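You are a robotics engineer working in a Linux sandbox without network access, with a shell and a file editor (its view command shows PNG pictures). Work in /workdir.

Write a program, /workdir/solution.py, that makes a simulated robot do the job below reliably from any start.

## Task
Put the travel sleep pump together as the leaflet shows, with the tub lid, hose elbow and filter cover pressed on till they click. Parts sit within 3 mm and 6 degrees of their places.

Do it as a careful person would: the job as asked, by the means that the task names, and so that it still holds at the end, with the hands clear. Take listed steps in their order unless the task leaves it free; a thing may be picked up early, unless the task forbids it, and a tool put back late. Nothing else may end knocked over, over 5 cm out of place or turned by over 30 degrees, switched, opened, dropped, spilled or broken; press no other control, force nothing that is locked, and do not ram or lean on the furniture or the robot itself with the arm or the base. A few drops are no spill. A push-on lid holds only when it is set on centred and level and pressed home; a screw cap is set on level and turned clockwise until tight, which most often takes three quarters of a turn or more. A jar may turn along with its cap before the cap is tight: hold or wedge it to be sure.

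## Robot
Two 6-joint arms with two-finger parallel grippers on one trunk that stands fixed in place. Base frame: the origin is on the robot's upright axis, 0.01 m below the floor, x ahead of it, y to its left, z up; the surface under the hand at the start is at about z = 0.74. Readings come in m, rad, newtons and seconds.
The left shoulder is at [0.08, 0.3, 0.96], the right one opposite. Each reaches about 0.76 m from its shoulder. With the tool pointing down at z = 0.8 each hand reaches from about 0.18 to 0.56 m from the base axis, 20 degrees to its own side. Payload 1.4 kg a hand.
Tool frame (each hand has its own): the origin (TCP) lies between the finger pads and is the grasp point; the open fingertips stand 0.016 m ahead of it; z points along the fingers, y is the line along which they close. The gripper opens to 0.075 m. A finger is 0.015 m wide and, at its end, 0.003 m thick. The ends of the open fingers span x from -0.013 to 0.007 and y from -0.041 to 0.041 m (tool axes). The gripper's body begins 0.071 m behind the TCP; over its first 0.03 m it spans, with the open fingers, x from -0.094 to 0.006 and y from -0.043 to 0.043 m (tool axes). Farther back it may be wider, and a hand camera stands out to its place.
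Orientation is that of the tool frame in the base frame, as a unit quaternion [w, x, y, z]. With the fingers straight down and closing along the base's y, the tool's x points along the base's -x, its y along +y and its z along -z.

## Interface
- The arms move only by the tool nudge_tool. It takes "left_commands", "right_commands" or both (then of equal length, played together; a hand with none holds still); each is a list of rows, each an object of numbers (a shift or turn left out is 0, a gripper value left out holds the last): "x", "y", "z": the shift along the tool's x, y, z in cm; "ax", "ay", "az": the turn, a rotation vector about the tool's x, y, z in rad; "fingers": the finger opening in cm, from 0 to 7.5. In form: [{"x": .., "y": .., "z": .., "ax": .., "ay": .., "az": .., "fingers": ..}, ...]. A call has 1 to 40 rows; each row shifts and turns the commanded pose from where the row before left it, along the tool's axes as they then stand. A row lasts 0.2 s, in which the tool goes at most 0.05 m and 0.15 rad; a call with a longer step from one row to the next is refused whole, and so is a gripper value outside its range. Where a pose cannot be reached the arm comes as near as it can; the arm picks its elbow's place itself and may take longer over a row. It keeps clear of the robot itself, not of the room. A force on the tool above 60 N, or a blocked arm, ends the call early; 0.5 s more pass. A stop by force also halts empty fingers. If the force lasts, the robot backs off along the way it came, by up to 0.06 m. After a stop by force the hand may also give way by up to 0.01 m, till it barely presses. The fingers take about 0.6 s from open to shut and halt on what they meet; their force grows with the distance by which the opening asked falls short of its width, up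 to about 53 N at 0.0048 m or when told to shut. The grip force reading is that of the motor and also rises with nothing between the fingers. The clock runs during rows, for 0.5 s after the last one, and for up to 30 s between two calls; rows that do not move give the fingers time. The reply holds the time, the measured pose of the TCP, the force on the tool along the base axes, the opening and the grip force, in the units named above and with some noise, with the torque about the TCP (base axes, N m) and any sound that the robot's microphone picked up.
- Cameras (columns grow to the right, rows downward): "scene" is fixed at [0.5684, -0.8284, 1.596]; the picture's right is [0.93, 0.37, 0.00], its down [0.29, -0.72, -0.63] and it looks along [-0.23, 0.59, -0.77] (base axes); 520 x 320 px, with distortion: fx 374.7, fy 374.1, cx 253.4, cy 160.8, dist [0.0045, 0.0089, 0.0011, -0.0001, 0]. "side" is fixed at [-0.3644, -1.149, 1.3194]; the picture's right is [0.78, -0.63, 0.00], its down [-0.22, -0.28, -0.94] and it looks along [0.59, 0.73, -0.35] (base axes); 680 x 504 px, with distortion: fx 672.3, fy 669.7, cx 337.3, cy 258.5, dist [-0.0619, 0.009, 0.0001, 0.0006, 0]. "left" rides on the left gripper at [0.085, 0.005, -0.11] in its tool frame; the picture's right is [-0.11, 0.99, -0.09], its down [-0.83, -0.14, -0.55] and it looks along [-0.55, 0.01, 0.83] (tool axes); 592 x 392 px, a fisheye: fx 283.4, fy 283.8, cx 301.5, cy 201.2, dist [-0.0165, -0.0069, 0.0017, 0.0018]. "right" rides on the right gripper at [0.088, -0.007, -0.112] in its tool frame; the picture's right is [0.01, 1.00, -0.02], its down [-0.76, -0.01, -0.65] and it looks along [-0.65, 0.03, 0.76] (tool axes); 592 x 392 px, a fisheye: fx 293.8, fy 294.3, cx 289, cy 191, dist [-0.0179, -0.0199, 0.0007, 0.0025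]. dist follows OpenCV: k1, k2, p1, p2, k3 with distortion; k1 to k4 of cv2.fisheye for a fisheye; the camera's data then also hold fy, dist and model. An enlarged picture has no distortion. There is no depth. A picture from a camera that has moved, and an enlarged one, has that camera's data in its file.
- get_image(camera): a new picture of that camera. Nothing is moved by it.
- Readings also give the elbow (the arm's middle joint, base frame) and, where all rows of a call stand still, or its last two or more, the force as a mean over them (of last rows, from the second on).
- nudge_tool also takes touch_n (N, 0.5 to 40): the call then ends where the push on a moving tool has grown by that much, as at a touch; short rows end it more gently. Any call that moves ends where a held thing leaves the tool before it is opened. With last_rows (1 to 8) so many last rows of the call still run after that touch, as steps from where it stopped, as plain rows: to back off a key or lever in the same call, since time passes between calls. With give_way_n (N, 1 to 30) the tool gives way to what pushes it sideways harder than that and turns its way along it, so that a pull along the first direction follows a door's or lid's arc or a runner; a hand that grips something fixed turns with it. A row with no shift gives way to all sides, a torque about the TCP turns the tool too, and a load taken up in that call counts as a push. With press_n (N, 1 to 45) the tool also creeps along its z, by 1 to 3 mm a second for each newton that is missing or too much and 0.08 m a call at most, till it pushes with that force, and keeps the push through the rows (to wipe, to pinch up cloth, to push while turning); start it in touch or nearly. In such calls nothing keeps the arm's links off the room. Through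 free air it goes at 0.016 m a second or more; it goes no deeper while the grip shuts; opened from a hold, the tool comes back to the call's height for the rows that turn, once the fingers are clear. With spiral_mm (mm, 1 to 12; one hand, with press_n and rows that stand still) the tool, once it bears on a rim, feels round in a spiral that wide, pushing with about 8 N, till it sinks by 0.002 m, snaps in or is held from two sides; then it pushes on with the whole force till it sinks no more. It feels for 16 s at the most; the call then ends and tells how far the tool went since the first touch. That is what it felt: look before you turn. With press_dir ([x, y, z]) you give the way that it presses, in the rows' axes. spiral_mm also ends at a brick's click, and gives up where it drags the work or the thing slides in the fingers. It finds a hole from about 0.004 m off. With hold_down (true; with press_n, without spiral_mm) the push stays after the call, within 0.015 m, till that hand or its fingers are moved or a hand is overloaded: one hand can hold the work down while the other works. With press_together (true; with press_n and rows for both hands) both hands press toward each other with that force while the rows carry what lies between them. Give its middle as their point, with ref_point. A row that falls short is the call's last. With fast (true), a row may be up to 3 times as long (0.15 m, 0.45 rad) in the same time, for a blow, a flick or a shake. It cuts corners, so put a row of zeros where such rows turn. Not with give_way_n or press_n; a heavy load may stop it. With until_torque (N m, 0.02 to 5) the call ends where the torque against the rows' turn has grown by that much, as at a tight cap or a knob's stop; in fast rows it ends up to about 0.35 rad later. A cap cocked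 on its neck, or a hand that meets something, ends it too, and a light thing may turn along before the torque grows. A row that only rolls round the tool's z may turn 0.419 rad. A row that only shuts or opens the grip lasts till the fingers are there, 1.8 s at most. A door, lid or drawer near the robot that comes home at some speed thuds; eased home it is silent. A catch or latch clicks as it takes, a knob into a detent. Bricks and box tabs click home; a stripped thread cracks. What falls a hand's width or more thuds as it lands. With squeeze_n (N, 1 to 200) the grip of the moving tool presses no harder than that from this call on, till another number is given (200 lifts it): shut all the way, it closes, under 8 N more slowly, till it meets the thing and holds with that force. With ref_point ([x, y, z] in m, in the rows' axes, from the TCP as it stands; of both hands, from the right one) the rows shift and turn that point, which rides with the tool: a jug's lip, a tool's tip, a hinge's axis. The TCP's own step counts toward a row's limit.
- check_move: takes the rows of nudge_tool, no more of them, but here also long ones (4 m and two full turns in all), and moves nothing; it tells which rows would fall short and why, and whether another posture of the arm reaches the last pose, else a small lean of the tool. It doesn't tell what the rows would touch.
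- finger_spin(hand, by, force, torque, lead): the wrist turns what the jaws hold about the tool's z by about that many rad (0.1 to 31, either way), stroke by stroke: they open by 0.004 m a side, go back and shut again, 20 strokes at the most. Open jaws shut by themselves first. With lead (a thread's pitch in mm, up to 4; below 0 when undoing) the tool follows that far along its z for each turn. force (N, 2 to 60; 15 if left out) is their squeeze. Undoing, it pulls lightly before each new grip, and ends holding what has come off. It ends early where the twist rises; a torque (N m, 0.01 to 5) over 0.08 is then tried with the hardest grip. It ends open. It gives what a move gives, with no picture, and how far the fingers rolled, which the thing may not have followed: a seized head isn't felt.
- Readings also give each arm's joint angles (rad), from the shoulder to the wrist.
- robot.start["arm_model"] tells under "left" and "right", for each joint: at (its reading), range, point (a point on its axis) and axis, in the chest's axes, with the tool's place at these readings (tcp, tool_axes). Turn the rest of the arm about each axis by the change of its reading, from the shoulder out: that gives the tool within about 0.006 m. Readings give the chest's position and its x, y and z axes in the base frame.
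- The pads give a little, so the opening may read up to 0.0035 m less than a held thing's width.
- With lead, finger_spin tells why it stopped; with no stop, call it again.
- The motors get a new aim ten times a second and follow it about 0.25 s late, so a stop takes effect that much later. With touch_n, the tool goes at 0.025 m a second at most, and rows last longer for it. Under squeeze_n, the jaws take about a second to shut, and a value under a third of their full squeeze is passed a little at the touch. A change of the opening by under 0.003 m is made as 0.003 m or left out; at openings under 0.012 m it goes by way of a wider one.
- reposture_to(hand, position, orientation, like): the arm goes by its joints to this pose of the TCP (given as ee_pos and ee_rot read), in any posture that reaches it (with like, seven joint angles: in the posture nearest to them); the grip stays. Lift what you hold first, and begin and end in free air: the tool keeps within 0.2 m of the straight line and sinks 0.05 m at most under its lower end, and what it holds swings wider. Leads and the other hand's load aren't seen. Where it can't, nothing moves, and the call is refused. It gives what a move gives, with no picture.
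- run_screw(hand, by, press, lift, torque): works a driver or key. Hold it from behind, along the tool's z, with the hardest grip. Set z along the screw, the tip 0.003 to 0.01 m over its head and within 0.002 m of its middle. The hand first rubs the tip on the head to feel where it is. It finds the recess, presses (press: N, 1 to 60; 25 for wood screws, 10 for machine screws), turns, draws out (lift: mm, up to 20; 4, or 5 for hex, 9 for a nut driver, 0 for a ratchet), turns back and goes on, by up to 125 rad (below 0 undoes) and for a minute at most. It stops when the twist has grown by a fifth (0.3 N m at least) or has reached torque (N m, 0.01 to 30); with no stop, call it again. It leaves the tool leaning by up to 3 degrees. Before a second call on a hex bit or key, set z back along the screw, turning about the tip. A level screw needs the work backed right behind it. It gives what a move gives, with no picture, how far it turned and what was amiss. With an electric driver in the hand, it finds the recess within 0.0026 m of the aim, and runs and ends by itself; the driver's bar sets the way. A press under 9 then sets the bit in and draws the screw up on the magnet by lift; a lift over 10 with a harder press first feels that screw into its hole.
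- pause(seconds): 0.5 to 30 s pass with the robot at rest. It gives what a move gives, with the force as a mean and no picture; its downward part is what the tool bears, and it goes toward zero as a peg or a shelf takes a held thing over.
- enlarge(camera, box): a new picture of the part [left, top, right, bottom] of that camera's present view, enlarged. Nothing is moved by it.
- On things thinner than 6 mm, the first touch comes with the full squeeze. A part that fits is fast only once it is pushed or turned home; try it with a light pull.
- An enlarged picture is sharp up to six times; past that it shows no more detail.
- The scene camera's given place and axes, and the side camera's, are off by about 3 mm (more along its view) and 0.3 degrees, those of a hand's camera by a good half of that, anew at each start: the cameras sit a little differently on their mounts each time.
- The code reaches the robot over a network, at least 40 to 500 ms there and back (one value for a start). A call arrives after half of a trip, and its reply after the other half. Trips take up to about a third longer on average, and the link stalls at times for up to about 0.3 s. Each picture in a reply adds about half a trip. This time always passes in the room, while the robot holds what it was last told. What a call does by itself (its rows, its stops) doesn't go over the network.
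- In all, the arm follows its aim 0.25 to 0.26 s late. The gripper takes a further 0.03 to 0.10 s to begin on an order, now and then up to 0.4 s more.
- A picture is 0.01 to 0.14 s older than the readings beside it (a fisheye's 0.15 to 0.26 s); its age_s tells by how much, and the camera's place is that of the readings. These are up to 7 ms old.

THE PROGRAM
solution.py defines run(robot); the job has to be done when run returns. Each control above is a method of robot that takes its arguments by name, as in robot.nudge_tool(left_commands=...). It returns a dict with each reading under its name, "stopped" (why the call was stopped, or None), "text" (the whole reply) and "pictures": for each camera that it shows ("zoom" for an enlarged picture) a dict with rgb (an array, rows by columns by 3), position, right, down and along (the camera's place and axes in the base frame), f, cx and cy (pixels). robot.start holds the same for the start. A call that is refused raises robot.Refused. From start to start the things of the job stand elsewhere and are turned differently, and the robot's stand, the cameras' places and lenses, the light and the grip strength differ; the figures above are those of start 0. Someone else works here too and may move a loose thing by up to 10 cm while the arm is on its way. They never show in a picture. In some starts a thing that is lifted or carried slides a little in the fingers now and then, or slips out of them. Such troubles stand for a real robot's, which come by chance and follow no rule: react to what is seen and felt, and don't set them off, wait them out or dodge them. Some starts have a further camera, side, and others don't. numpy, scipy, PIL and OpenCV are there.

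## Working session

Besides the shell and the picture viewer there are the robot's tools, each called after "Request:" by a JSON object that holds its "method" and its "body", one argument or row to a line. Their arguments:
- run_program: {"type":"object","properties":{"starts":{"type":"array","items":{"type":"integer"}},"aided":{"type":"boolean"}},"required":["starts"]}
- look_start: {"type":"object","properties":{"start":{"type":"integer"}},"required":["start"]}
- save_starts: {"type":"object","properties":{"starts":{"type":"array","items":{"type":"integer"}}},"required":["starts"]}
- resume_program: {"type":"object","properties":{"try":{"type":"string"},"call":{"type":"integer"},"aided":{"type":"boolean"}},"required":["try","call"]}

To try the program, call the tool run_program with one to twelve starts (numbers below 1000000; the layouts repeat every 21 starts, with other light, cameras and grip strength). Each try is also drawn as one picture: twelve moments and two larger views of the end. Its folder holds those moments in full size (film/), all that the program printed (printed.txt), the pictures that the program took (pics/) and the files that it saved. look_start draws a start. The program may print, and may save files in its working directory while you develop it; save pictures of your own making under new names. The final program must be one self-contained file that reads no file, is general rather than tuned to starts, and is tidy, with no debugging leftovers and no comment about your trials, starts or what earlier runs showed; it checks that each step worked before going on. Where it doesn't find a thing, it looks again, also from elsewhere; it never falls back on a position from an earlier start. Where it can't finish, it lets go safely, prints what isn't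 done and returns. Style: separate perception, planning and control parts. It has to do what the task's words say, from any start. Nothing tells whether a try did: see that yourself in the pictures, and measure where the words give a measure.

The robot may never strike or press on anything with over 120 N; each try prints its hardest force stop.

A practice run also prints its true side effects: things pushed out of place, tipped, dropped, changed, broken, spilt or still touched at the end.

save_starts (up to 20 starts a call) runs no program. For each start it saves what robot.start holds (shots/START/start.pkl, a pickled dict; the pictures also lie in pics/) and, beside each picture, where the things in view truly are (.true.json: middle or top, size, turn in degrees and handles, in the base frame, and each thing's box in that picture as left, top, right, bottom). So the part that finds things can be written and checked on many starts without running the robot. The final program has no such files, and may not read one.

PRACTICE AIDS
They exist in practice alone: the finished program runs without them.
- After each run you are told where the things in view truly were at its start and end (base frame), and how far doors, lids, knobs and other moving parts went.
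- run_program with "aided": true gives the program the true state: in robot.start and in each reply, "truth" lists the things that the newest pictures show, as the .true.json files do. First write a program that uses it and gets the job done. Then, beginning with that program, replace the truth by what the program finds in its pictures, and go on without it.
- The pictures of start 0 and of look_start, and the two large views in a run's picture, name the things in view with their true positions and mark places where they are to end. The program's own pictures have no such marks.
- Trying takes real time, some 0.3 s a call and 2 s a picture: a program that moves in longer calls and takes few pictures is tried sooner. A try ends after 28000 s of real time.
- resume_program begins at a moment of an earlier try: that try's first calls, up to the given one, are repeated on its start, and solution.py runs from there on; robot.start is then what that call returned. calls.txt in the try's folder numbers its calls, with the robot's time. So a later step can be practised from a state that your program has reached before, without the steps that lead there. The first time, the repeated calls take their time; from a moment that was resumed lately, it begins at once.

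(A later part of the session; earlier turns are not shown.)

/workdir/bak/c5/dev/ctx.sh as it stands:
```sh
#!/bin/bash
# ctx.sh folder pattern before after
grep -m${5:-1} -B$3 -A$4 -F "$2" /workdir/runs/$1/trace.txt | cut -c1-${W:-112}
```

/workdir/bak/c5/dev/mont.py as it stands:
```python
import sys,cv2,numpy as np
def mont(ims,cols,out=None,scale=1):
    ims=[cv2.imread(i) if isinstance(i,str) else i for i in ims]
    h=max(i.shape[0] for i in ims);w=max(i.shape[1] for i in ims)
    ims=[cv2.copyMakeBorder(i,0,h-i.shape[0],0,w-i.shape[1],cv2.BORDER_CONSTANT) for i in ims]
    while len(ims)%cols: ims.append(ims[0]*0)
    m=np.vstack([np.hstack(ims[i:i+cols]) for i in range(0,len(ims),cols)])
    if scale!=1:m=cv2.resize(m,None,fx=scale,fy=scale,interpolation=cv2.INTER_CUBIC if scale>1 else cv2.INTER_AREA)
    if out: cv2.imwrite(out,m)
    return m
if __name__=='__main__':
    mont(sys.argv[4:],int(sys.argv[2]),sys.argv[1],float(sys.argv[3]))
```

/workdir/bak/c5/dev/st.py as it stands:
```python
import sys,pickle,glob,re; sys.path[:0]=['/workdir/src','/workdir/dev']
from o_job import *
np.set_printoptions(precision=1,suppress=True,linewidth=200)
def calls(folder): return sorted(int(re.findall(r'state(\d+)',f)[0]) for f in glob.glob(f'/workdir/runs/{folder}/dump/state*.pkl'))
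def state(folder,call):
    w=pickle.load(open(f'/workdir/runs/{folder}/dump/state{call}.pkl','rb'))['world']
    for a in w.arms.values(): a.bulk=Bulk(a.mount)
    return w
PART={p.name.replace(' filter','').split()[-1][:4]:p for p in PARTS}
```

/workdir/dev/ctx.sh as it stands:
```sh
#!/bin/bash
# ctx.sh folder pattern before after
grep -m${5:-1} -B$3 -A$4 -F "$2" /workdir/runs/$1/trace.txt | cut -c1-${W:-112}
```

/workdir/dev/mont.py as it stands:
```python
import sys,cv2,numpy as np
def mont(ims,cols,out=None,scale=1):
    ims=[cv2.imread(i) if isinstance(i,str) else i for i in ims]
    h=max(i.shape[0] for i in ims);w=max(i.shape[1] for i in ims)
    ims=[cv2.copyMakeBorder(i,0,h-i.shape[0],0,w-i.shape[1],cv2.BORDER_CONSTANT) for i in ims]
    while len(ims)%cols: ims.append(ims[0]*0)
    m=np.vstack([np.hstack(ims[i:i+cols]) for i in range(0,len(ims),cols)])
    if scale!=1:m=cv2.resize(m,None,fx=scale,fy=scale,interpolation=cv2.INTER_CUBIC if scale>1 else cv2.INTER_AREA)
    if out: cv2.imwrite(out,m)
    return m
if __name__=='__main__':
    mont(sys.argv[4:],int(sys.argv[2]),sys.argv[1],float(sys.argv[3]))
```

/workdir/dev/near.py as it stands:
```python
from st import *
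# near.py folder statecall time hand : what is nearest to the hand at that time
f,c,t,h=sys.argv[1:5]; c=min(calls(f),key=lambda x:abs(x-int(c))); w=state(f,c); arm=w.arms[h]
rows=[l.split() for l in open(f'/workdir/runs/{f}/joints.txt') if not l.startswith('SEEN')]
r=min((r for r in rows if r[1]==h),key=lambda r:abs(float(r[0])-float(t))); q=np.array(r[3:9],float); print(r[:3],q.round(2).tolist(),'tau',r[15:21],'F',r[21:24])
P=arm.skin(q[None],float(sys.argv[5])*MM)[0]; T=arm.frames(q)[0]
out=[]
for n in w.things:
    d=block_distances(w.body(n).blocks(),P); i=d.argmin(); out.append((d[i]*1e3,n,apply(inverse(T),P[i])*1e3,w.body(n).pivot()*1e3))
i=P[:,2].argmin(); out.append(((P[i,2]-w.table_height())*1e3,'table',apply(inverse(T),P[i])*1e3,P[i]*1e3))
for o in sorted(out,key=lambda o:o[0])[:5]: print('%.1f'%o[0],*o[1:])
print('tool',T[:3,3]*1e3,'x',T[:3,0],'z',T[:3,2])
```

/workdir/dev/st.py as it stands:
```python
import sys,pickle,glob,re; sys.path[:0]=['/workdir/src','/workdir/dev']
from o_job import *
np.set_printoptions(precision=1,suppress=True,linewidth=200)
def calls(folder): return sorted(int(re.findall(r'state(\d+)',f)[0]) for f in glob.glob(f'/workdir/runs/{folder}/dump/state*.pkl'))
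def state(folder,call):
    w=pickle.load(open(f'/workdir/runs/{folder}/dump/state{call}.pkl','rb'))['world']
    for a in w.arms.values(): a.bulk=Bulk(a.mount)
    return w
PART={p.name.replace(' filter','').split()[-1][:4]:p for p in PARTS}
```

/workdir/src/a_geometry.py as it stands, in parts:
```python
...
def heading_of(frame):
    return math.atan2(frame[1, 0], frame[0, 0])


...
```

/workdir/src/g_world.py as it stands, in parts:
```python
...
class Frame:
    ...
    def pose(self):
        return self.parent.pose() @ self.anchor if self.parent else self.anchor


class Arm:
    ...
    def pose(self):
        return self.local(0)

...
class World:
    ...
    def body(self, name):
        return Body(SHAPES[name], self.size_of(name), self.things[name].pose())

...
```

Request:
{"method": "run_program", "body": {
  "starts": [58,59,60,61,62,63,70,72]
}}

```text
start 58: the program ran to its end; ended at 2873 s after 1438 calls; force stops 0; side effects: none; picture: runs/032_start58/film.png
truly, at the start (base frame, m): travel sleep pump middle [0.514, -0.083, 0.787], turned -7.0 degrees; water tub middle [0.598, 0.247, 0.778], turned 122.0 degrees; baffle middle [0.431, 0.142, 0.773], turned -58.0 degrees; tub seal middle [0.583, 0.143, 0.76], turned 95.0 degrees; pleated filter middle [0.659, -0.255, 0.762], turned -134.0 degrees; coarse filter middle [0.529, -0.408, 0.762], turned -129.0 degrees; tub lid middle [0.447, 0.231, 0.775], turned 95.0 degrees; hose elbow middle [0.507, -0.279, 0.76], turned -144.0 degrees; filter cover middle [0.633, -0.38, 0.765], turned -25.0 degrees; parts board middle [0.515, 0.187, 0.75], turned 95.0 degrees; parts board middle [0.582, -0.343, 0.748], turned 116.0 degrees
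truly, at the end (base frame, m): travel sleep pump middle [0.514, -0.083, 0.787], turned -7.0 degrees; water tub middle [0.581, -0.091, 0.786], turned 173.0 degrees; baffle middle [0.431, 0.142, 0.773], turned -58.0 degrees; tub seal middle [0.583, 0.143, 0.76], turned 95.0 degrees; pleated filter middle [0.659, -0.255, 0.762], turned -134.0 degrees; coarse filter middle [0.529, -0.408, 0.762], turned -129.0 degrees; tub lid middle [0.447, 0.231, 0.775], turned 95.0 degrees; hose elbow middle [0.507, -0.279, 0.76], turned -144.0 degrees; filter cover middle [0.633, -0.38, 0.765], turned -25.0 degrees; parts board middle [0.582, -0.343, 0.748], turned 116.0 degrees; parts board middle [0.515, 0.187, 0.75], turned 95.0 degrees
Stopped, since the baffle is nowhere to be seen. Not done: baffle, tub seal, tub lid, hose elbow, pleated filter, coarse filter, filter cover.
! [139] a pose is out of the left arm's reach; tubx2; ! [311] the baffle is nowhere to be seen; ! [399] the baffle is nowhere to be seen; ! [484] the baffle is nowhere to be seen; ! [572] the baffle is nowhere to be seen; ! [659] the baffle is nowhere to be seen; ! [746] the baffle is nowhere to be seen; ! [833] the baffle is nowhere to be seen; ! [918] the baffle is nowhere to be seen; ! [1006] the baffle is nowhere to be seen; ! [1093] the baffle is nowhere to be seen; ! [1180] the baffle is nowhere to be seen; ! [1267] the baffle is nowhere to be seen; ! [1351] the baffle is nowhere to be seen
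cpu 912 mem 452 calls 1438

start 59: the program ran to its end; ended at 929 s after 663 calls; force stops 0; side effects: none; picture: runs/032_start59/film.png
truly, at the start (base frame, m): travel sleep pump middle [0.498, -0.086, 0.78], turned 61.0 degrees; water tub middle [0.39, -0.409, 0.772], turned 130.0 degrees; baffle middle [0.591, -0.341, 0.768], turned -22.0 degrees; tub seal middle [0.458, -0.342, 0.756], turned 45.0 degrees; pleated filter middle [0.528, 0.153, 0.758], turned 62.0 degrees; coarse filter middle [0.71, 0.027, 0.751], turned 84.0 degrees; tub lid middle [0.553, -0.451, 0.769], turned -143.0 degrees; hose elbow middle [0.707, 0.263, 0.75], turned 85.0 degrees; filter cover middle [0.544, 0.218, 0.76], turned -123.0 degrees; parts board middle [0.512, -0.381, 0.747], turned -97.0 degrees
truly, at the end (base frame, m): travel sleep pump middle [0.498, -0.086, 0.78], turned 61.0 degrees; water tub middle [0.528, -0.033, 0.78], turned -119.0 degrees; baffle middle [0.528, -0.032, 0.779], turned 61.0 degrees; tub seal middle [0.528, -0.033, 0.808], turned 61.0 degrees; pleated filter middle [0.459, -0.112, 0.827], turned 61.0 degrees; coarse filter middle [0.448, -0.106, 0.827], turned 61.0 degrees; tub lid middle [0.528, -0.033, 0.822], turned -119.0 degrees; hose elbow middle [0.52, -0.028, 0.845], turned 62.0 degrees; filter cover middle [0.452, -0.109, 0.829], turned -119.0 degrees; parts board middle [0.512, -0.381, 0.747], turned -97.0 degrees
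The pump is put together.
push seal; elbox2; push coar; ! [550] the coarse filter lies otherwise than was planned for; push coar
cpu 101 mem 369 calls 663

start 60: the program ran to its end; ended at 1214 s after 760 calls; force stops 0; side effects: none; picture: runs/032_start60/film.png
truly, at the start (base frame, m): travel sleep pump middle [0.498, -0.133, 0.771], turned 46.0 degrees; water tub middle [0.377, -0.482, 0.762], turned 115.0 degrees; baffle middle [0.555, -0.385, 0.757], turned -112.0 degrees; tub seal middle [0.426, -0.36, 0.743], turned 69.0 degrees; pleated filter middle [0.433, 0.173, 0.746], turned -55.0 degrees; coarse filter middle [0.552, 0.105, 0.746], turned 56.0 degrees; tub lid middle [0.527, -0.474, 0.758], turned -107.0 degrees; hose elbow middle [0.629, 0.163, 0.743], turned -10.0 degrees; filter cover middle [0.504, 0.262, 0.748], turned -116.0 degrees; parts board middle [0.494, -0.416, 0.733], turned -102.0 degrees; parts board middle [0.536, 0.154, 0.731], turned -121.0 degrees
truly, at the end (base frame, m): travel sleep pump middle [0.498, -0.133, 0.771], turned 46.0 degrees; water tub middle [0.547, -0.084, 0.77], turned -134.0 degrees; baffle middle [0.547, -0.085, 0.77], turned -134.0 degrees; tub seal middle [0.547, -0.084, 0.802], turned -134.0 degrees; pleated filter middle [0.447, -0.149, 0.824], turned -134.0 degrees; coarse filter middle [0.436, -0.14, 0.824], turned 46.0 degrees; tub lid middle [0.547, -0.084, 0.818], turned -134.0 degrees; hose elbow middle [0.539, -0.077, 0.844], turned 46.0 degrees; filter cover middle [0.441, -0.144, 0.826], turned -135.0 degrees; parts board middle [0.494, -0.416, 0.733], turned -102.0 degrees; parts board middle [0.536, 0.154, 0.731], turned -121.0 degrees
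The pump is put together.
! [83] the right hand met something; ! [95] the right hand met something; ! [106] the right hand met something; ! [117] the right hand met something; ! [128] the right hand met something; ! [139] the right hand met something; ! [150] the right hand met something; ! [161] the right hand met something; tubx2; push tub; elbox3; elbox2; push coar
cpu 162 mem 376 calls 760

start 61: the program ran to its end; ended at 2208 s after 1643 calls; force stops 0; side effects: none; picture: runs/032_start61/film.png
truly, at the start (base frame, m): travel sleep pump middle [0.527, -0.13, 0.765], turned 78.0 degrees; water tub middle [0.471, 0.074, 0.757], turned 93.0 degrees; baffle middle [0.646, 0.177, 0.753], turned -10.0 degrees; tub seal middle [0.49, 0.179, 0.741], turned 108.0 degrees; pleated filter middle [0.416, -0.429, 0.743], turned 123.0 degrees; coarse filter middle [0.57, -0.377, 0.743], turned -178.0 degrees; tub lid middle [0.645, 0.105, 0.754], turned -78.0 degrees; hose elbow middle [0.501, -0.343, 0.741], turned -36.0 degrees; filter cover middle [0.43, -0.324, 0.745], turned 10.0 degrees; parts board middle [0.519, -0.407, 0.73], turned -91.0 degrees
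truly, at the end (base frame, m): travel sleep pump middle [0.527, -0.13, 0.765], turned 78.0 degrees; water tub middle [0.54, -0.069, 0.764], turned 78.0 degrees; baffle middle [0.54, -0.069, 0.764], turned -102.0 degrees; tub seal middle [0.54, -0.069, 0.793], turned 78.0 degrees; pleated filter middle [0.497, -0.166, 0.812], turned -102.0 degrees; coarse filter middle [0.57, -0.377, 0.743], turned -178.0 degrees; tub lid middle [0.54, -0.069, 0.808], turned -102.0 degrees; hose elbow middle [0.531, -0.067, 0.83], turned 78.0 degrees; filter cover middle [0.43, -0.324, 0.745], turned 10.0 degrees; parts board middle [0.519, -0.407, 0.73], turned -91.0 degrees
Stopped, since the pleated filter is nowhere to be seen. Not done: pleated filter, coarse filter, filter cover.
baffx2; push seal; elbox2; ! [368] stopped in row 28 (right hand): the held thing left the tool; the commanded pose is now the measured one; elbox2; pleax0; ! [548] no hand can bring the pleated filter to its seat; ! [675] the pleated filter is nowhere to be seen; ! [763] the pleated filter is nowhere to be seen; ! [851] the pleated filter is nowhere to be seen; ! [939] the pleated filter is nowhere to be seen; ! [1027] the pleated filter is nowhere to be seen; ! [1115] the pleated filter is nowhere to be seen; ! [1203] the pleated filter is nowhere to be seen; ! [1291] the pleated filter is nowhere to be seen; ! [1379] the pleated filter is nowhere to be seen; ! [1467] the pleated filter is nowhere to be seen; ! [1555] the pleated filter is nowhere to be seen
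cpu 587 mem 424 calls 1643

start 62: the program ran to its end; ended at 1382 s after 819 calls; force stops 0; side effects: pump elbow is still touched; picture: runs/032_start62/film.png
truly, at the start (base frame, m): travel sleep pump middle [0.416, 0.008, 0.779], turned 165.0 degrees; water tub middle [0.399, -0.375, 0.77], turned -25.0 degrees; baffle middle [0.626, -0.353, 0.765], turned -59.0 degrees; tub seal middle [0.53, -0.267, 0.752], turned 93.0 degrees; pleated filter middle [0.455, 0.178, 0.755], turned -142.0 degrees; coarse filter middle [0.56, 0.196, 0.755], turned 30.0 degrees; tub lid middle [0.586, -0.425, 0.767], turned -117.0 degrees; hose elbow middle [0.675, 0.144, 0.752], turned -87.0 degrees; filter cover middle [0.481, 0.295, 0.757], turned 67.0 degrees; parts board middle [0.554, -0.354, 0.743], turned -117.0 degrees
truly, at the end (base frame, m): travel sleep pump middle [0.416, 0.008, 0.779], turned 165.0 degrees; water tub middle [0.353, 0.025, 0.778], turned -15.0 degrees; baffle middle [0.353, 0.025, 0.777], turned -15.0 degrees; tub seal middle [0.353, 0.025, 0.808], turned 165.0 degrees; pleated filter middle [0.455, 0.178, 0.755], turned -142.0 degrees; coarse filter middle [0.56, 0.196, 0.755], turned 30.0 degrees; tub lid middle [0.353, 0.025, 0.824], turned -15.0 degrees; hose elbow middle [0.243, -0.481, 0.966], turned 177.0 degrees; filter cover middle [0.481, 0.295, 0.757], turned 67.0 degrees; parts board middle [0.554, -0.354, 0.743], turned -117.0 degrees
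Stopped, since a move fell short. Not done: hose elbow, pleated filter, coarse filter, filter cover.
push seal; push seal; elbox2; ! [428] a move fell short; ! [460] a move fell short; ! [491] a move fell short; ! [520] a move fell short; ! [526] stopped in row 8 (right hand): the held thing left the tool; the commanded pose is now the measured one; ! [589] a move fell short; ! [626] a move fell short; ! [661] a move fell short; ! [691] a move fell short; ! [726] a move fell short; ! [755] a move fell short; ! [787] a move fell short
cpu 119 mem 372 calls 819

start 63: the program ran to its end; ended at 867 s after 663 calls; force stops 0; side effects: none; picture: runs/032_start63/film.png
truly, at the start (base frame, m): travel sleep pump middle [0.428, -0.25, 0.788], turned -9.0 degrees; water tub middle [0.469, -0.509, 0.779], turned -32.0 degrees; baffle middle [0.397, -0.495, 0.774], turned 50.0 degrees; tub seal middle [0.3, -0.438, 0.759], turned -58.0 degrees; pleated filter middle [0.411, -0.012, 0.763], turned -159.0 degrees; coarse filter middle [0.42, -0.068, 0.763], turned 100.0 degrees; tub lid middle [0.353, -0.581, 0.776], turned -97.0 degrees; hose elbow middle [0.449, 0.039, 0.761], turned -45.0 degrees; filter cover middle [0.581, 0.037, 0.766], turned -10.0 degrees; parts board middle [0.325, -0.503, 0.751], turned -129.0 degrees
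truly, at the end (base frame, m): travel sleep pump middle [0.428, -0.25, 0.788], turned -9.0 degrees; water tub middle [0.496, -0.26, 0.787], turned -9.0 degrees; baffle middle [0.496, -0.26, 0.787], turned -9.0 degrees; tub seal middle [0.496, -0.26, 0.819], turned 171.0 degrees; pleated filter middle [0.386, -0.219, 0.84], turned 171.0 degrees; coarse filter middle [0.388, -0.205, 0.84], turned 171.0 degrees; tub lid middle [0.496, -0.26, 0.835], turned 171.0 degrees; hose elbow middle [0.497, -0.25, 0.86], turned -9.0 degrees; filter cover middle [0.387, -0.21, 0.842], turned -9.0 degrees; parts board middle [0.325, -0.503, 0.751], turned -129.0 degrees
The pump is put together.
push seal; push lid; elbox3; elbox2; push coar
cpu 142 mem 385 calls 663

start 70: the program ran to its end; ended at 930 s after 658 calls; force stops 0; side effects: none; picture: runs/032_start70/film.png
truly, at the start (base frame, m): travel sleep pump middle [0.542, -0.111, 0.765], turned -32.0 degrees; water tub middle [0.38, -0.462, 0.757], turned -65.0 degrees; baffle middle [0.573, -0.375, 0.753], turned -160.0 degrees; tub seal middle [0.437, -0.364, 0.741], turned 36.0 degrees; pleated filter middle [0.467, 0.095, 0.743], turned -176.0 degrees; coarse filter middle [0.629, 0.205, 0.743], turned -121.0 degrees; tub lid middle [0.546, -0.495, 0.754], turned -70.0 degrees; hose elbow middle [0.671, 0.108, 0.741], turned -74.0 degrees; filter cover middle [0.443, 0.179, 0.745], turned -10.0 degrees; parts board middle [0.506, -0.419, 0.732], turned -103.0 degrees; parts board middle [0.562, 0.138, 0.73], turned -90.0 degrees
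truly, at the end (base frame, m): travel sleep pump middle [0.542, -0.111, 0.765], turned -32.0 degrees; water tub middle [0.594, -0.143, 0.764], turned -32.0 degrees; baffle middle [0.594, -0.143, 0.764], turned 148.0 degrees; tub seal middle [0.594, -0.143, 0.793], turned -32.0 degrees; pleated filter middle [0.518, -0.07, 0.812], turned 148.0 degrees; coarse filter middle [0.525, -0.06, 0.812], turned 148.0 degrees; tub lid middle [0.594, -0.143, 0.807], turned -32.0 degrees; hose elbow middle [0.599, -0.135, 0.829], turned -33.0 degrees; filter cover middle [0.522, -0.064, 0.814], turned -32.0 degrees; parts board middle [0.506, -0.419, 0.732], turned -103.0 degrees; parts board middle [0.561, 0.139, 0.73], turned -90.0 degrees
The pump is put together.
push seal; elbox3; elbox2; coarx2
cpu 119 mem 378 calls 658

start 72: the program ran to its end; ended at 1280 s after 786 calls; force stops 0; side effects: none; picture: runs/032_start72/film.png
truly, at the start (base frame, m): travel sleep pump middle [0.494, 0.084, 0.766], turned -100.0 degrees; water tub middle [0.465, -0.338, 0.754], turned 68.0 degrees; baffle middle [0.501, 0.294, 0.753], turned 41.0 degrees; tub seal middle [0.618, 0.279, 0.741], turned -90.0 degrees; pleated filter middle [0.616, -0.128, 0.743], turned 20.0 degrees; coarse filter middle [0.618, 0.197, 0.726], turned 129.0 degrees; tub lid middle [0.499, 0.378, 0.754], turned 127.0 degrees; hose elbow middle [0.672, -0.238, 0.741], turned 79.0 degrees; filter cover middle [0.546, -0.252, 0.745], turned 29.0 degrees; parts board middle [0.559, 0.321, 0.732], turned 87.0 degrees; parts board middle [0.554, -0.195, 0.73], turned 102.0 degrees
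truly, at the end (base frame, m): travel sleep pump middle [0.494, 0.084, 0.766], turned -100.0 degrees; water tub middle [0.483, 0.022, 0.765], turned 80.0 degrees; baffle middle [0.305, 0.203, 0.723], turned -1.0 degrees; tub seal middle [0.618, 0.279, 0.741], turned -90.0 degrees; pleated filter middle [0.616, -0.128, 0.743], turned 20.0 degrees; coarse filter middle [0.618, 0.197, 0.726], turned 129.0 degrees; tub lid middle [0.499, 0.378, 0.754], turned 127.0 degrees; hose elbow middle [0.673, -0.238, 0.741], turned 79.0 degrees; filter cover middle [0.546, -0.252, 0.745], turned 29.0 degrees; parts board middle [0.559, 0.321, 0.732], turned 87.0 degrees; parts board middle [0.554, -0.195, 0.73], turned 102.0 degrees
Stopped, since no hand can bring the baffle to its seat. Not done: baffle, tub seal, tub lid, hose elbow, pleated filter, coarse filter, filter cover.
! [333] the baffle does not go into its guides; ! [443] a pose is out of the left arm's reach; ! [570] the baffle does not go into its guides; ! [685] the baffle does not go into its guides; baffx2; ! [691] the baffle is not where it was; baffx2; ! [724] the baffle is not where it was; baffx0; ! [751] no hand can bring the baffle to its seat; baffx0; ! [756] no hand can bring the baffle to its seat; baffx0; ! [763] no hand can bring the baffle to its seat; baffx0; ! [770] no hand can bring the baffle to its seat; baffx0; ! [777] no hand can bring the baffle to its seat; baffx0
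cpu 276 mem 415 calls 786
```

```bash
cd /workdir; cd runs; grep -m2 -B6 "\[428\]" 032_start62/trace.txt | grep -v fit | cut -c1-330; grep -E "route elbo" 032_start62/trace.txt | head -4; echo; W=130 ../dev/ctx.sh 032_start60 "[83]" 8 0; grep -E "route tub" 032_start60/trace.txt | sed -n '1p;2p;9p;10p'; echo; W=130 ../dev/ctx.sh 032_start58 "[139]" 6 0; grep -E "route tub" 032_start58/trace.txt; grep -E "search baffle" 032_start58/trace.txt | head -6 | cut -c1-150
```

```text
t697 r lower<place z126.6 e(3 -1 5) F(0 -3 3) o46.5 seat[-2.0 0.2 0.3|-0.1 0.9 -0.3]
t700 r press<place z124.8 e(12 2 14) F(-0 2 9) o46.5 seat[-0.4 0.1 -1.6|-0.1 0.5 -0.1]
t702 r press<place z124.2 e(17 -1 21) F(-0 -2 10) o46.5 seat[0.8 -0.2 -2.2|-0.4 -0.1 -0.2]
t704 r press<place z124.2 e(26 5 31) F(-1 -2 10) o46.5 seat[0.8 -0.3 -2.2|-0.5 -0.1 -0.1] right hand out of reach, approached as far as the arm can: row 4 (row 4: the arm would meet the robot's body; short by 0.004 m and 0.017 rad)
t705 l rest<press z262.8 e(-0 -0 -0) F(-2 -1 -1) o53.4 
t706 r rest<press z126.8 e(2 -0 3) F(-2 -3 0) o46.5 seat[-1.6 -0.5 0.6|-0.6 0.7 -0.4]
## ! [428] a move fell short
## route elbo L48(40,39)5.9+R48(-32,59)3.1 short 0.0 tcp [ 9.2 10.3 19.3]
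## route elbo R48(-31,59)3.1 short 0.0 tcp [ 8.3 10.3 32.5]
## route elbo R48(0,60)1.2 short 0.0 tcp [10.4 10.5 32.7]
## route elbo R48(1,60)1.2 short 0.0 tcp [10.3 10.6 32.6]

t142 r travel<place z135.7 e(-7 -2 18) F(-1 0 26) o60.6 seat[-7.3 3.9 63.2|0.3 0.8 0.4]
  fit16 right pump sup 0.48 shown 0.54 [6.0 -5.8 -1.8|1.0 -0.7 0.5] r-0.09 c1.00 REJECT
  fit17 left pump sup 0.74 shown 0.63 [0.8 -0.3 0.5|-0.1 0.1 -0.1] r0.19 c1.00 
  fit18 scene pump sup 0.76 shown 0.55 [0.5 -0.1 -1.3|0.1 -0.0 0.0] r0.20 c1.00 
  fit19 right water tub sup 0.79 shown 0.84 [0.1 -0.2 0.1|-0.6 -0.5 -0.1] r0.26 c1.00 
  fit20 left water tub sup 0.38 shown 0.58 [-6.0 -0.4 -3.3|-1.0 0.4 0.4] r-0.20 c0.74 REJECT
  fit21 scene water tub sup 0.46 shown 0.62 [-1.4 3.3 -2.4|0.6 -0.3 0.3] r-0.24 c0.91 REJECT
t147 r settle<place z128.0 e(-9 -3 25) F(-4 1 34) o60.7 seat[-9.5 3.9 55.7|-0.2 1.3 0.4]
## ! [83] the right hand met something
## route tub R61(16,16)2.0 short 0.0 tcp [ 0.   2.7 56.6]
## route tub R62(-5,15)1.1 short 0.0 tcp [ 0.1  1.5 55.7]
## route tub R63(-5,12)1.6+R61(-1,-1)2.1 short 0.0 tcp [-0.1  0.7 53.8]
## route tub R61(2,2)2.2 short 0.0 tcp [-0.   0.3 56.2]

t308 l travel<place z125.6 e(-2 2 -3) F(3 -3 1) o2.3 seat[3.5 -3.3 43.3|-0.6 -0.7 -0.3]
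  fit16 right pump sup 0.77 shown 0.67 [-1.0 0.2 -0.3|-0.1 0.2 0.2] r0.26 c1.00 
  fit17 scene pump sup 0.80 shown 0.65 [4.6 -1.8 2.6|-0.3 0.0 -0.1] r0.27 c1.00 
  fit18 left water tub sup 0.55 shown 0.54 [0.7 0.3 -3.3|-0.0 -4.6 -0.7] r0.00 c0.98 
  fit19 right water tub sup 0.73 shown 0.70 [-1.2 -0.1 -4.9|0.9 4.5 -0.1] r0.17 c0.99 REJECT
  fit20 scene water tub sup 0.80 shown 0.80 [-1.7 -1.0 -3.4|1.3 5.9 0.0] r0.28 c1.00 REJECT
## ! [139] a pose is out of the left arm's reach
## route tub L3(38,37)4.1 short 0.0 tcp [ 17.2 -56.5  64.7]
## route tub L3(-3,33)2.4+R3(33,33)1.2 short 0.0 tcp [ 14.3 -56.7  69. ]
## route tub R60(32,32)2.6 short 3.0 tcp [ 0.   5.1 56.1]
  search baffle 6 views  4.9s [-2] at [558 143 775] [-4] at [559 228 750]
  search baffle 6 views ANY 5.5s [-2] at [558 143 775] [-4] at [605 188 750]
  search baffle 10 views  8.2s [0] at [ 550 -159  775] [-1] at [ 476 -151  775]
  search baffle 10 views ANY 9.9s [-1] at [ 506 -154  774] [-1] at [ 476 -151  775]
  search baffle 8 views  8.9s [-1] at [ 476 -151  775] [-2] at [ 506 -155  775]
  search baffle 8 views ANY 10.9s [-1] at [ 506 -154  774] [-1] at [ 476 -151  775]
```

```bash
cd /workdir/dev && export OPENBLAS_NUM_THREADS=1; python near.py 032_start60 87 142 right 60; python - <<'EOF'
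from st import *
for f in ('032_start60','032_start58'):
    w=state(f,calls(f)[0]); print(f,[ (n[:3],*(w.body(n).pose[:2,3]*1e3).round().astype(int).tolist(),round(heading_of(w.body(n).pose)/DEG)) if n in w.things else None for n in (*BOARDS,LEAFLET,PUMP,*[p.name for p in PARTS])])
EOF
grep -E "search leaf" ../runs/032_start60/trace.txt | cut -c1-150; python mont.py ../view/a.jpg 3 .7 ../runs/032_start60/ov/{16,18,20}.jpg ../runs/032_start58/ov/{18,19,20}.jpg
```

```text
['142.2', 'right', 'travel<place'] [0.44, 1.03, 0.72, 1.21, -0.24, 1.27] tau ['0.3865', '-12.0211', '-5.9365', '0.6778', '-0.0338', '-0.1989'] F ['-1.3', '0.3', '26.2']
13.2 water tub [  87.8 -263.9 -220.3] [ 266.2 -198.9 1000.8]
28.8 pump [ -3.5 -33.   16. ] [ 490.2 -133.   773. ]
102.9 coarse filter [ 6.9 37.3 -8.9] [545.  105.7 748.3]
105.2 filter board [ 6.6 33.7 11.9] [528.5 154.6 734.3]
118.1 table [ 6.5 33.  16. ] [552.3 -58.  842. ]
tool [531.1 -83.  859.6] x [-0.7  0.7 -0.3] z [ 0.2 -0.2 -1. ]
032_start60 [('tub', 489, -416, -101), ('fil', 528, 155, -121), ('lea', 686, -167, -6), ('pum', 491, -132, 46), ('wat', 372, -481, 115), ('baf', 548, -385, 68), ('tub', 420, -359, 69), ('tub', 521, -473, 73), ('hos', 607, 142, -16), ('ple', 424, 174, 125), ('coa', 545, 106, 56), ('fil', 496, 262, 64)]
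032_start58 [('tub', 507, 192, 95), ('fil', 570, -344, 116), ('lea', 731, -31, 7), ('pum', 500, -82, -7), ('wat', 589, 241, 122), None, ('tub', 571, 144, 95), ('tub', 433, 233, 95), ('hos', 489, -254, -162), ('ple', 645, -256, 46), ('coa', 516, -409, 51), ('fil', 621, -381, 155)]
  search leaflet 4 views  1.3s [22 36 33] at [ 761 -175  855] [18  4] at [1052  -43  852]
```

View /workdir/view/a.jpg

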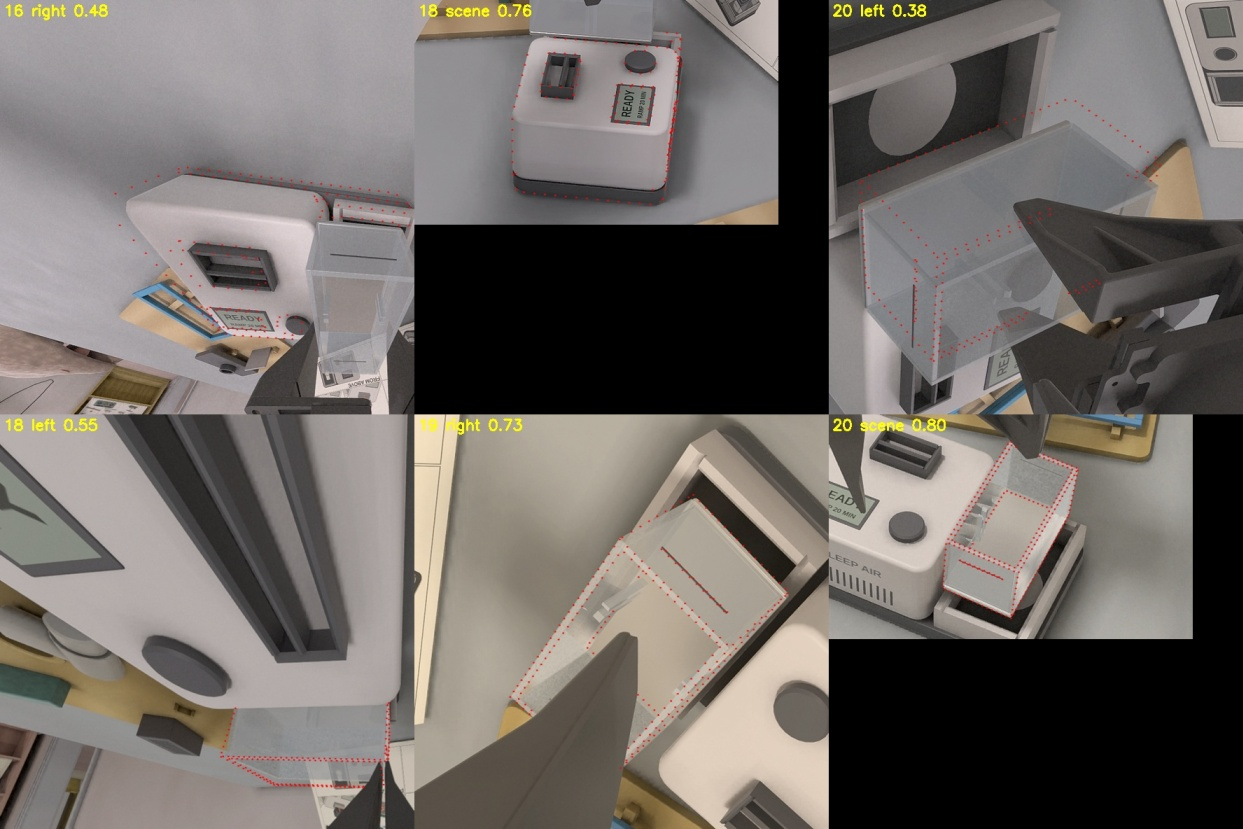

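```bash
cd /workdir/runs; W=118 ../dev/ctx.sh 032_start61 "[548]" 32 8 | grep -vE "pump sup|set_fing"; echo; W=118 ../dev/ctx.sh 032_start59 "[550]" 48 0 | grep -vE "pump sup|set_fing|travel|settle"
```

```text
t725 r settle<place z123.9 e(0 -1 2) F(-6 -3 -0) o4.7 seat[-0.8 1.4 15.1|-0.1 0.1 -0.0]
t726 r settle<place z123.0 e(0 -1 2) F(2 0 1) o4.7 seat[-0.3 0.5 14.2|-0.1 -0.0 -0.0]
t727 r settle<place z122.1 e(-0 -0 1) F(2 -0 1) o4.7 seat[-0.2 -0.3 13.3|-0.4 -0.1 0.1]
t728 r lower<place z118.3 e(0 -1 -0) F(-2 -1 -1) o4.7 seat[0.3 0.1 9.5|0.0 0.0 -0.0]
t729 r lower<place z116.7 e(0 -1 1) F(4 3 0) o4.7 seat[0.7 0.3 7.9|0.1 0.1 0.0]
t730 r lower<place z114.0 e(0 -1 0) F(3 1 0) o4.7 seat[-0.1 0.1 5.2|0.2 0.1 0.0]
t732 r lower<place z112.1 e(0 -1 1) F(-6 -3 0) o4.7 seat[-0.1 0.3 3.3|0.0 -0.1 0.1]
t733 r lower<place z111.2 e(0 -0 2) F(1 -0 1) o4.7 seat[-0.1 -0.2 2.4|-0.1 -0.1 0.1]
t734 r lower<place z109.0 e(0 -1 2) F(6 2 2) o4.7 seat[0.2 0.3 0.2|0.2 0.1 0.0]
t734 r rest<let_go z109.2 e(0 0 0) F(-3 -2 -1) o4.7 seat[0.2 0.5 0.3|0.0 -0.1 0.0]
t738 r rise<let_go z152.1 e(0 0 -2) F(2 0 -1) o13.0 
== step pleated filter call 532 cpu 126
  fit178 left pleated filter sup 0.58 shown 0.52 [-0.7 2.0 -9.4|0.5 0.2 0.2] r-0.05 c0.98 
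  fit179 right pleated filter sup 0.68 shown 0.67 [0.3 2.0 3.3|0.6 1.5 -0.2] r0.04 c1.00 
  fit180 scene pleated filter sup 0.69 shown 0.65 [-1.2 -0.2 0.4|0.1 -0.4 -0.3] r0.08 c1.00 
## misfit [-3.6 -1.6 -6.5|-0.7 0.5 0.1] p-6.3
t746 r travel<view z184.9 e(-1 0 -2) F(6 4 1) o74.9 
  fit182 right pleated filter sup 0.56 shown 0.58 [-6.6 5.2 -8.7|-6.4 7.3 -6.2] r-0.10 c0.49 
t749 r travel<view z210.0 e(1 0 -3) F(4 3 -1) o74.9 
  fit184 right pleated filter sup 0.66 shown 0.12 [2.2 -3.8 -3.8|-1.3 -0.7 -1.1] r0.04 c0.44 REJECT
t754 r travel<view z180.2 e(1 0 1) F(-0 0 1) o74.9 
  fit186 right pleated filter sup 0.46 shown 0.95 [-0.4 -2.1 0.9|3.9 -0.9 3.8] r-0.13 c0.93 REJECT
## misfit [-5.8 -10.4 -14.6|-5.8 -6.7 -5.8] p-11.8
## route plea 
## ! [548] no hand can bring the pleated filter to its seat
t784 r travel<view z188.2 e(-2 -0 -2) F(4 2 0) o74.9 
  fit188 right pleated filter sup 0.47 shown 0.38 [0.1 -0.1 0.5|0.3 -1.9 -1.2] r-0.16 c0.45 REJECT
t789 r travel<view z198.6 e(-1 -0 -0) F(-1 0 0) o74.9 
  fit190 right pleated filter sup 0.31 shown 0.38 [-1.6 -0.1 0.2|0.7 5.0 -1.9] r-0.31 c0.78 REJECT
t794 l travel<park z294.9 e(2 -1 0) F(3 0 -1) o74.9 
t798 r travel<park z245.5 e(1 -1 -0) F(-0 0 -2) o74.9 

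t689 r lower<push z125.6 e(-1 -0 2) F(-2 -1 -0) o0.0 
t690 r lower<push z123.8 e(0 -0 2) F(0 0 2) o0.0 
t691 r lower<push z121.6 e(-0 -0 2) F(4 1 6) o0.0 
t692 r lower<push z120.2 e(0 -0 3) F(4 -0 7) o0.0 
t694 r lower<push z120.7 e(-0 -0 2) F(-2 -1 3) o0.0 
t695 r press<push z119.8 e(3 0 6) F(4 2 12) o0.0 
t697 r press<push z119.0 e(-5 -3 7) F(-5 -2 12) o0.0 
t699 r press<push z118.2 e(7 2 11) F(-1 0 18) o0.0 
t700 r press<push z117.0 e(8 3 13) F(1 0 22) o0.0 
t701 r press<push z116.1 e(7 3 15) F(-3 -1 25) o0.0 
t703 r press<push z113.3 e(13 5 15) F(-1 0 25) o0.0 
t705 r press<push z110.3 e(16 6 18) F(-1 -1 32) o0.0 
t707 r press<push z109.2 e(20 8 22) F(1 0 39) o0.0 
t708 r press<push z108.8 e(19 8 24) F(0 1 41) o0.0 
t709 r press<push z108.1 e(21 8 27) F(2 1 49) o0.0 
t710 r press<push z108.5 e(16 6 26) F(-5 -1 44) o0.0 
t712 r press<push z107.8 e(27 9 27) F(-1 -0 48) o0.0 
t715 r press<push z120.9 e(0 -0 1) F(5 2 4) o0.0 
t716 r push<g z124.6 e(1 1 -1) F(3 2 -1) o0.0 
t718 r rise<push z152.7 e(0 1 -2) F(1 -1 -3) o0.0 
## push coar
== step coarse filter call 529 cpu 87
  fit173 left coarse filter sup 0.69 shown 0.86 [-3.6 6.1 15.3|4.5 5.8 1.0] r-0.02 c0.53 
  fit174 right coarse filter sup 0.53 shown 1.00 [2.6 -0.2 -1.6|-0.5 -0.5 -0.7] r-0.01 c0.71 
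  fit175 scene coarse filter sup 0.58 shown 0.47 [1.2 -0.3 0.4|0.5 0.9 -0.2] r-0.09 c0.46 
## misfit [1.6 2.3 13.4|6.0 -0.8 0.7] p14.3
  fit177 right coarse filter sup 0.74 shown 1.00 [0.8 6.4 4.3|-4.6 -6.5 -0.9] r0.10 c0.87 
  fit179 right coarse filter sup 0.24 shown 1.00 [-0.0 0.2 0.4|0.1 -0.1 0.1] r-0.34 c0.23 REJECT
  fit181 right coarse filter sup 0.47 shown 1.00 [-1.7 -0.3 -0.8|1.5 2.5 0.2] r-0.25 c0.44 REJECT
## misfit [7.0 2.5 16.3|-1.8 0.1 -0.1] p16.5
## route coar R41(21,19)2.6 short 6.0 tcp [ 0.   8.1 25.7]
  fit182 right coarse filter sup 0.72 shown 1.00 [-0.8 -8.0 -6.3|1.7 3.3 -0.5] r-0.01 c0.67 
  fit183 scene coarse filter sup 0.68 shown 0.42 [-1.9 -2.8 -1.3|-0.6 1.0 0.5] r0.07 c0.58 
## ! [550] the coarse filter lies otherwise than was planned for
```

```bash
cd /workdir/runs; awk '/== step baffle/{n++} n==1' 032_start72/trace.txt | grep -vE "set_fing|settle" | cut -c1-118 | sed -n '1,22p;28,42p'
```

```text
== step baffle call 169 cpu 120
## route baff L3(18,18)1.7 short 0.0 tcp [-3.6  0.  42.8]
t299 r travel<stand_by z199.7 e(-2 -0 1) F(0 -0 1) o74.9 
t306 l travel<pick z94.3 e(-1 -2 1) F(-1 -1 2) o74.9 
  fit34 left baffle sup 0.83 shown 1.00 [-4.3 2.8 1.4|0.3 -0.3 0.1] r0.04 c1.00 
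  fit35 scene baffle sup 0.79 shown 0.84 [1.0 -1.1 -1.3|-0.2 -0.1 -0.1] r0.10 c1.00 
  fit36 left baffle sup 0.76 shown 0.85 [-0.1 -0.1 0.6|0.1 -0.1 -0.1] r0.03 c1.00 
  fit37 scene baffle sup 0.80 shown 0.66 [0.0 -0.2 0.1|0.2 -0.2 -0.1] r0.10 c1.00 
t323 l rise<pick z92.7 e(-0 -0 -1) F(2 0 -2) o2.8 
  fit38 left baffle sup 0.85 shown 0.67 [-0.3 -0.2 -0.1|-0.2 0.2 0.1] r0.04 c0.87 
  fit39 scene baffle sup 0.84 shown 0.67 [-0.5 -0.8 -0.7|-0.6 0.4 -0.4] r0.13 c1.00 
t331 l travel<place z135.4 e(-0 1 0) F(3 -2 1) o2.8 seat[-0.4 -0.1 73.8|-0.1 0.3 0.5]
  fit40 right pump sup 0.77 shown 0.56 [-0.4 -0.3 3.1|0.4 0.6 -0.0] r0.20 c1.00 
  fit41 left baffle sup 0.77 shown 0.68 [-0.1 -0.6 -0.6|1.7 -0.3 0.1] r0.04 c0.98 
  fit42 right baffle sup 0.83 shown 0.60 [0.2 2.5 1.6|-1.2 0.2 0.1] r0.05 c0.97 
  fit43 right pump sup 0.75 shown 0.55 [-0.1 -0.2 0.2|0.0 0.2 0.0] r0.15 c1.00 
  fit44 left baffle sup 0.77 shown 0.68 [-0.1 -0.5 -0.6|0.4 -0.1 0.1] r0.04 c1.00 
  fit45 right baffle sup 0.80 shown 0.62 [-0.2 -0.3 0.1|-0.4 0.0 -0.2] r0.04 c0.96 
t346 l lower<place z115.1 e(-1 -0 2) F(1 -0 2) o2.8 seat[-0.4 -0.5 53.8|-0.1 0.2 -0.1]
t347 l lower<place z113.2 e(-1 -1 3) F(-6 4 2) o2.8 seat[0.8 -0.6 52.0|0.1 -0.3 0.1]
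t348 l lower<place z112.9 e(-1 0 5) F(-4 2 5) o2.8 seat[-0.3 -0.1 51.6|-0.0 -0.2 0.3]
t349 l lower<place z111.4 e(-1 -1 5) F(2 -2 7) o2.8 seat[1.6 -0.3 50.2|0.2 -0.5 0.1]
t356 l lower<place z109.3 e(-1 -4 4) F(-6 3 1) o2.8 seat[1.9 0.0 48.0|0.1 -0.3 -0.0]
t358 l lower<place z108.9 e(-0 -3 6) F(2 -0 7) o2.8 seat[1.6 0.1 47.6|0.1 -0.3 -0.0]
t359 l lower<place z108.5 e(-1 -3 5) F(-6 2 4) o2.8 seat[1.4 0.4 47.3|0.0 -0.2 0.0]
t360 l lower<place z108.5 e(-2 -4 5) F(-3 0 6) o2.8 seat[1.1 0.4 47.3|-0.1 -0.3 0.0]
t361 l lower<place z107.8 e(-1 -6 5) F(3 -4 6) o2.8 seat[1.8 0.5 46.6|0.1 -0.6 -0.0]
t362 l lower<place z107.1 e(-1 -8 5) F(-3 -0 5) o2.8 seat[1.8 0.5 45.9|0.1 -0.7 -0.1]
t363 l lower<place z107.1 e(0 -8 5) F(4 -4 6) o2.8 seat[1.9 0.4 45.9|0.2 -0.7 0.0]
t365 l lower<place z106.6 e(0 -8 5) F(-5 3 3) o2.8 seat[2.7 -0.2 45.4|0.4 -0.5 -0.2]
t366 l lower<place z106.5 e(1 -8 6) F(-1 0 5) o2.8 seat[2.7 -0.1 45.2|0.3 -0.4 -0.2]
t367 l lower<place z106.2 e(1 -7 6) F(1 -4 7) o2.8 seat[2.1 0.3 45.0|-0.0 0.1 -0.2]
t368 l lower<place z105.9 e(-1 -8 5) F(4 -6 6) o2.8 seat[2.2 0.7 44.6|0.0 -0.2 -0.0]
t370 l lower<place z106.4 e(-2 -3 2) F(2 -2 3) o2.8 seat[3.5 1.0 45.2|-0.2 -0.6 0.0]
t372 l place<_carry z116.9 e(-1 -1 -2) F(4 -4 -0) o2.8 seat[-0.1 -0.5 55.7|-0.0 -0.3 0.2]
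  fit46 right pump sup 0.74 shown 0.55 [0.0 0.0 0.2|0.0 0.1 0.0] r0.14 c1.00 
  fit47 left baffle sup 0.64 shown 0.67 [0.3 1.8 0.6|3.1 0.1 0.5] r0.02 c0.93 
```

```bash
cd /workdir/dev; python mont.py ../view/a.jpg 3 .7 ../runs/032_start61/ov/{178,179,182}.jpg ../runs/032_start59/ov/{173,174,177}.jpg; cat > fitstat.py <<'EOF'
import re,glob,sys,collections,numpy as np
D=collections.defaultdict(list)
for f in sum([glob.glob(f'/workdir/runs/{p}*/trace.txt') for p in sys.argv[1:]],[]):
    for l in open(f):
        m=re.match(r'  fit(\d+) (\w+) (.*) sup ([\d.]+) shown ([\d.]+) \[(.*)\] r(\S+) c(\S+) ?(REJECT)?',l)
        if m: D[m[3],m[2]=='scene'].append((float(m[4]),float(m[7]),float(m[8])))
for k,v in sorted(D.items()):
    v=np.array(v); print('%-15s %s %4d'%(k[0],'S' if k[1] else 'H',len(v)),'sup',*('%.2f'%x for x in np.percentile(v[:,0],[2,5,10,25,50])),' r',*('%.2f'%x for x in np.percentile(v[:,1],[2,5,10,25,50])),' c',*('%.2f'%x for x in np.percentile(v[:,2],[2,10,25])))
EOF
python fitstat.py 028 030 031 032
```

```text
baffle          H  268 sup 0.30 0.37 0.48 0.68 0.80  r -0.38 -0.24 -0.07 0.01 0.04  c 0.77 0.86 0.93
baffle          S  104 sup 0.41 0.48 0.55 0.67 0.77  r -0.18 -0.07 -0.01 0.02 0.07  c 0.70 0.94 0.97
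coarse filter   H  187 sup 0.52 0.71 0.75 0.84 0.88  r -0.03 0.03 0.12 0.16 0.22  c 0.43 0.72 0.81
coarse filter   S   82 sup 0.62 0.68 0.72 0.78 0.81  r -0.03 0.06 0.09 0.14 0.17  c 0.50 0.60 0.80
filter cover    H  121 sup 0.79 0.80 0.83 0.87 0.89  r 0.11 0.13 0.14 0.22 0.27  c 0.84 0.90 0.98
filter cover    S   52 sup 0.75 0.76 0.78 0.81 0.87  r 0.03 0.12 0.15 0.21 0.29  c 0.96 0.99 1.00
hose elbow      H  363 sup 0.64 0.70 0.73 0.77 0.82  r 0.05 0.09 0.16 0.21 0.26  c 0.51 0.65 0.79
hose elbow      S  134 sup 0.65 0.67 0.68 0.73 0.76  r 0.10 0.12 0.13 0.17 0.21  c 0.65 0.75 0.86
pleated filter  H  142 sup 0.54 0.66 0.72 0.77 0.81  r -0.11 0.01 0.04 0.06 0.08  c 0.73 0.86 0.93
pleated filter  S   69 sup 0.59 0.62 0.67 0.72 0.77  r -0.02 0.02 0.05 0.09 0.15  c 0.89 0.97 0.98
pump            H 1141 sup 0.67 0.69 0.71 0.74 0.79  r 0.09 0.11 0.13 0.16 0.21  c 1.00 1.00 1.00
pump            S  411 sup 0.69 0.71 0.73 0.76 0.78  r 0.11 0.14 0.17 0.19 0.23  c 1.00 1.00 1.00
tub lid         H  168 sup 0.67 0.70 0.73 0.77 0.81  r 0.07 0.10 0.13 0.17 0.24  c 0.71 0.89 0.95
tub lid         S   87 sup 0.58 0.63 0.66 0.72 0.79  r 0.00 0.03 0.06 0.14 0.18  c 0.75 0.97 1.00
tub seal        H  200 sup 0.78 0.80 0.85 0.88 0.90  r 0.12 0.14 0.17 0.20 0.25  c 0.29 0.47 0.94
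tub seal        S  106 sup 0.74 0.82 0.85 0.88 0.91  r 0.10 0.15 0.18 0.21 0.24  c 0.13 0.51 0.95
water tub       H  214 sup 0.48 0.70 0.72 0.78 0.82  r -0.12 0.09 0.13 0.20 0.25  c 0.86 0.95 0.99
water tub       S  115 sup 0.62 0.70 0.75 0.78 0.82  r 0.07 0.09 0.12 0.19 0.23  c 0.89 0.95 0.97
```

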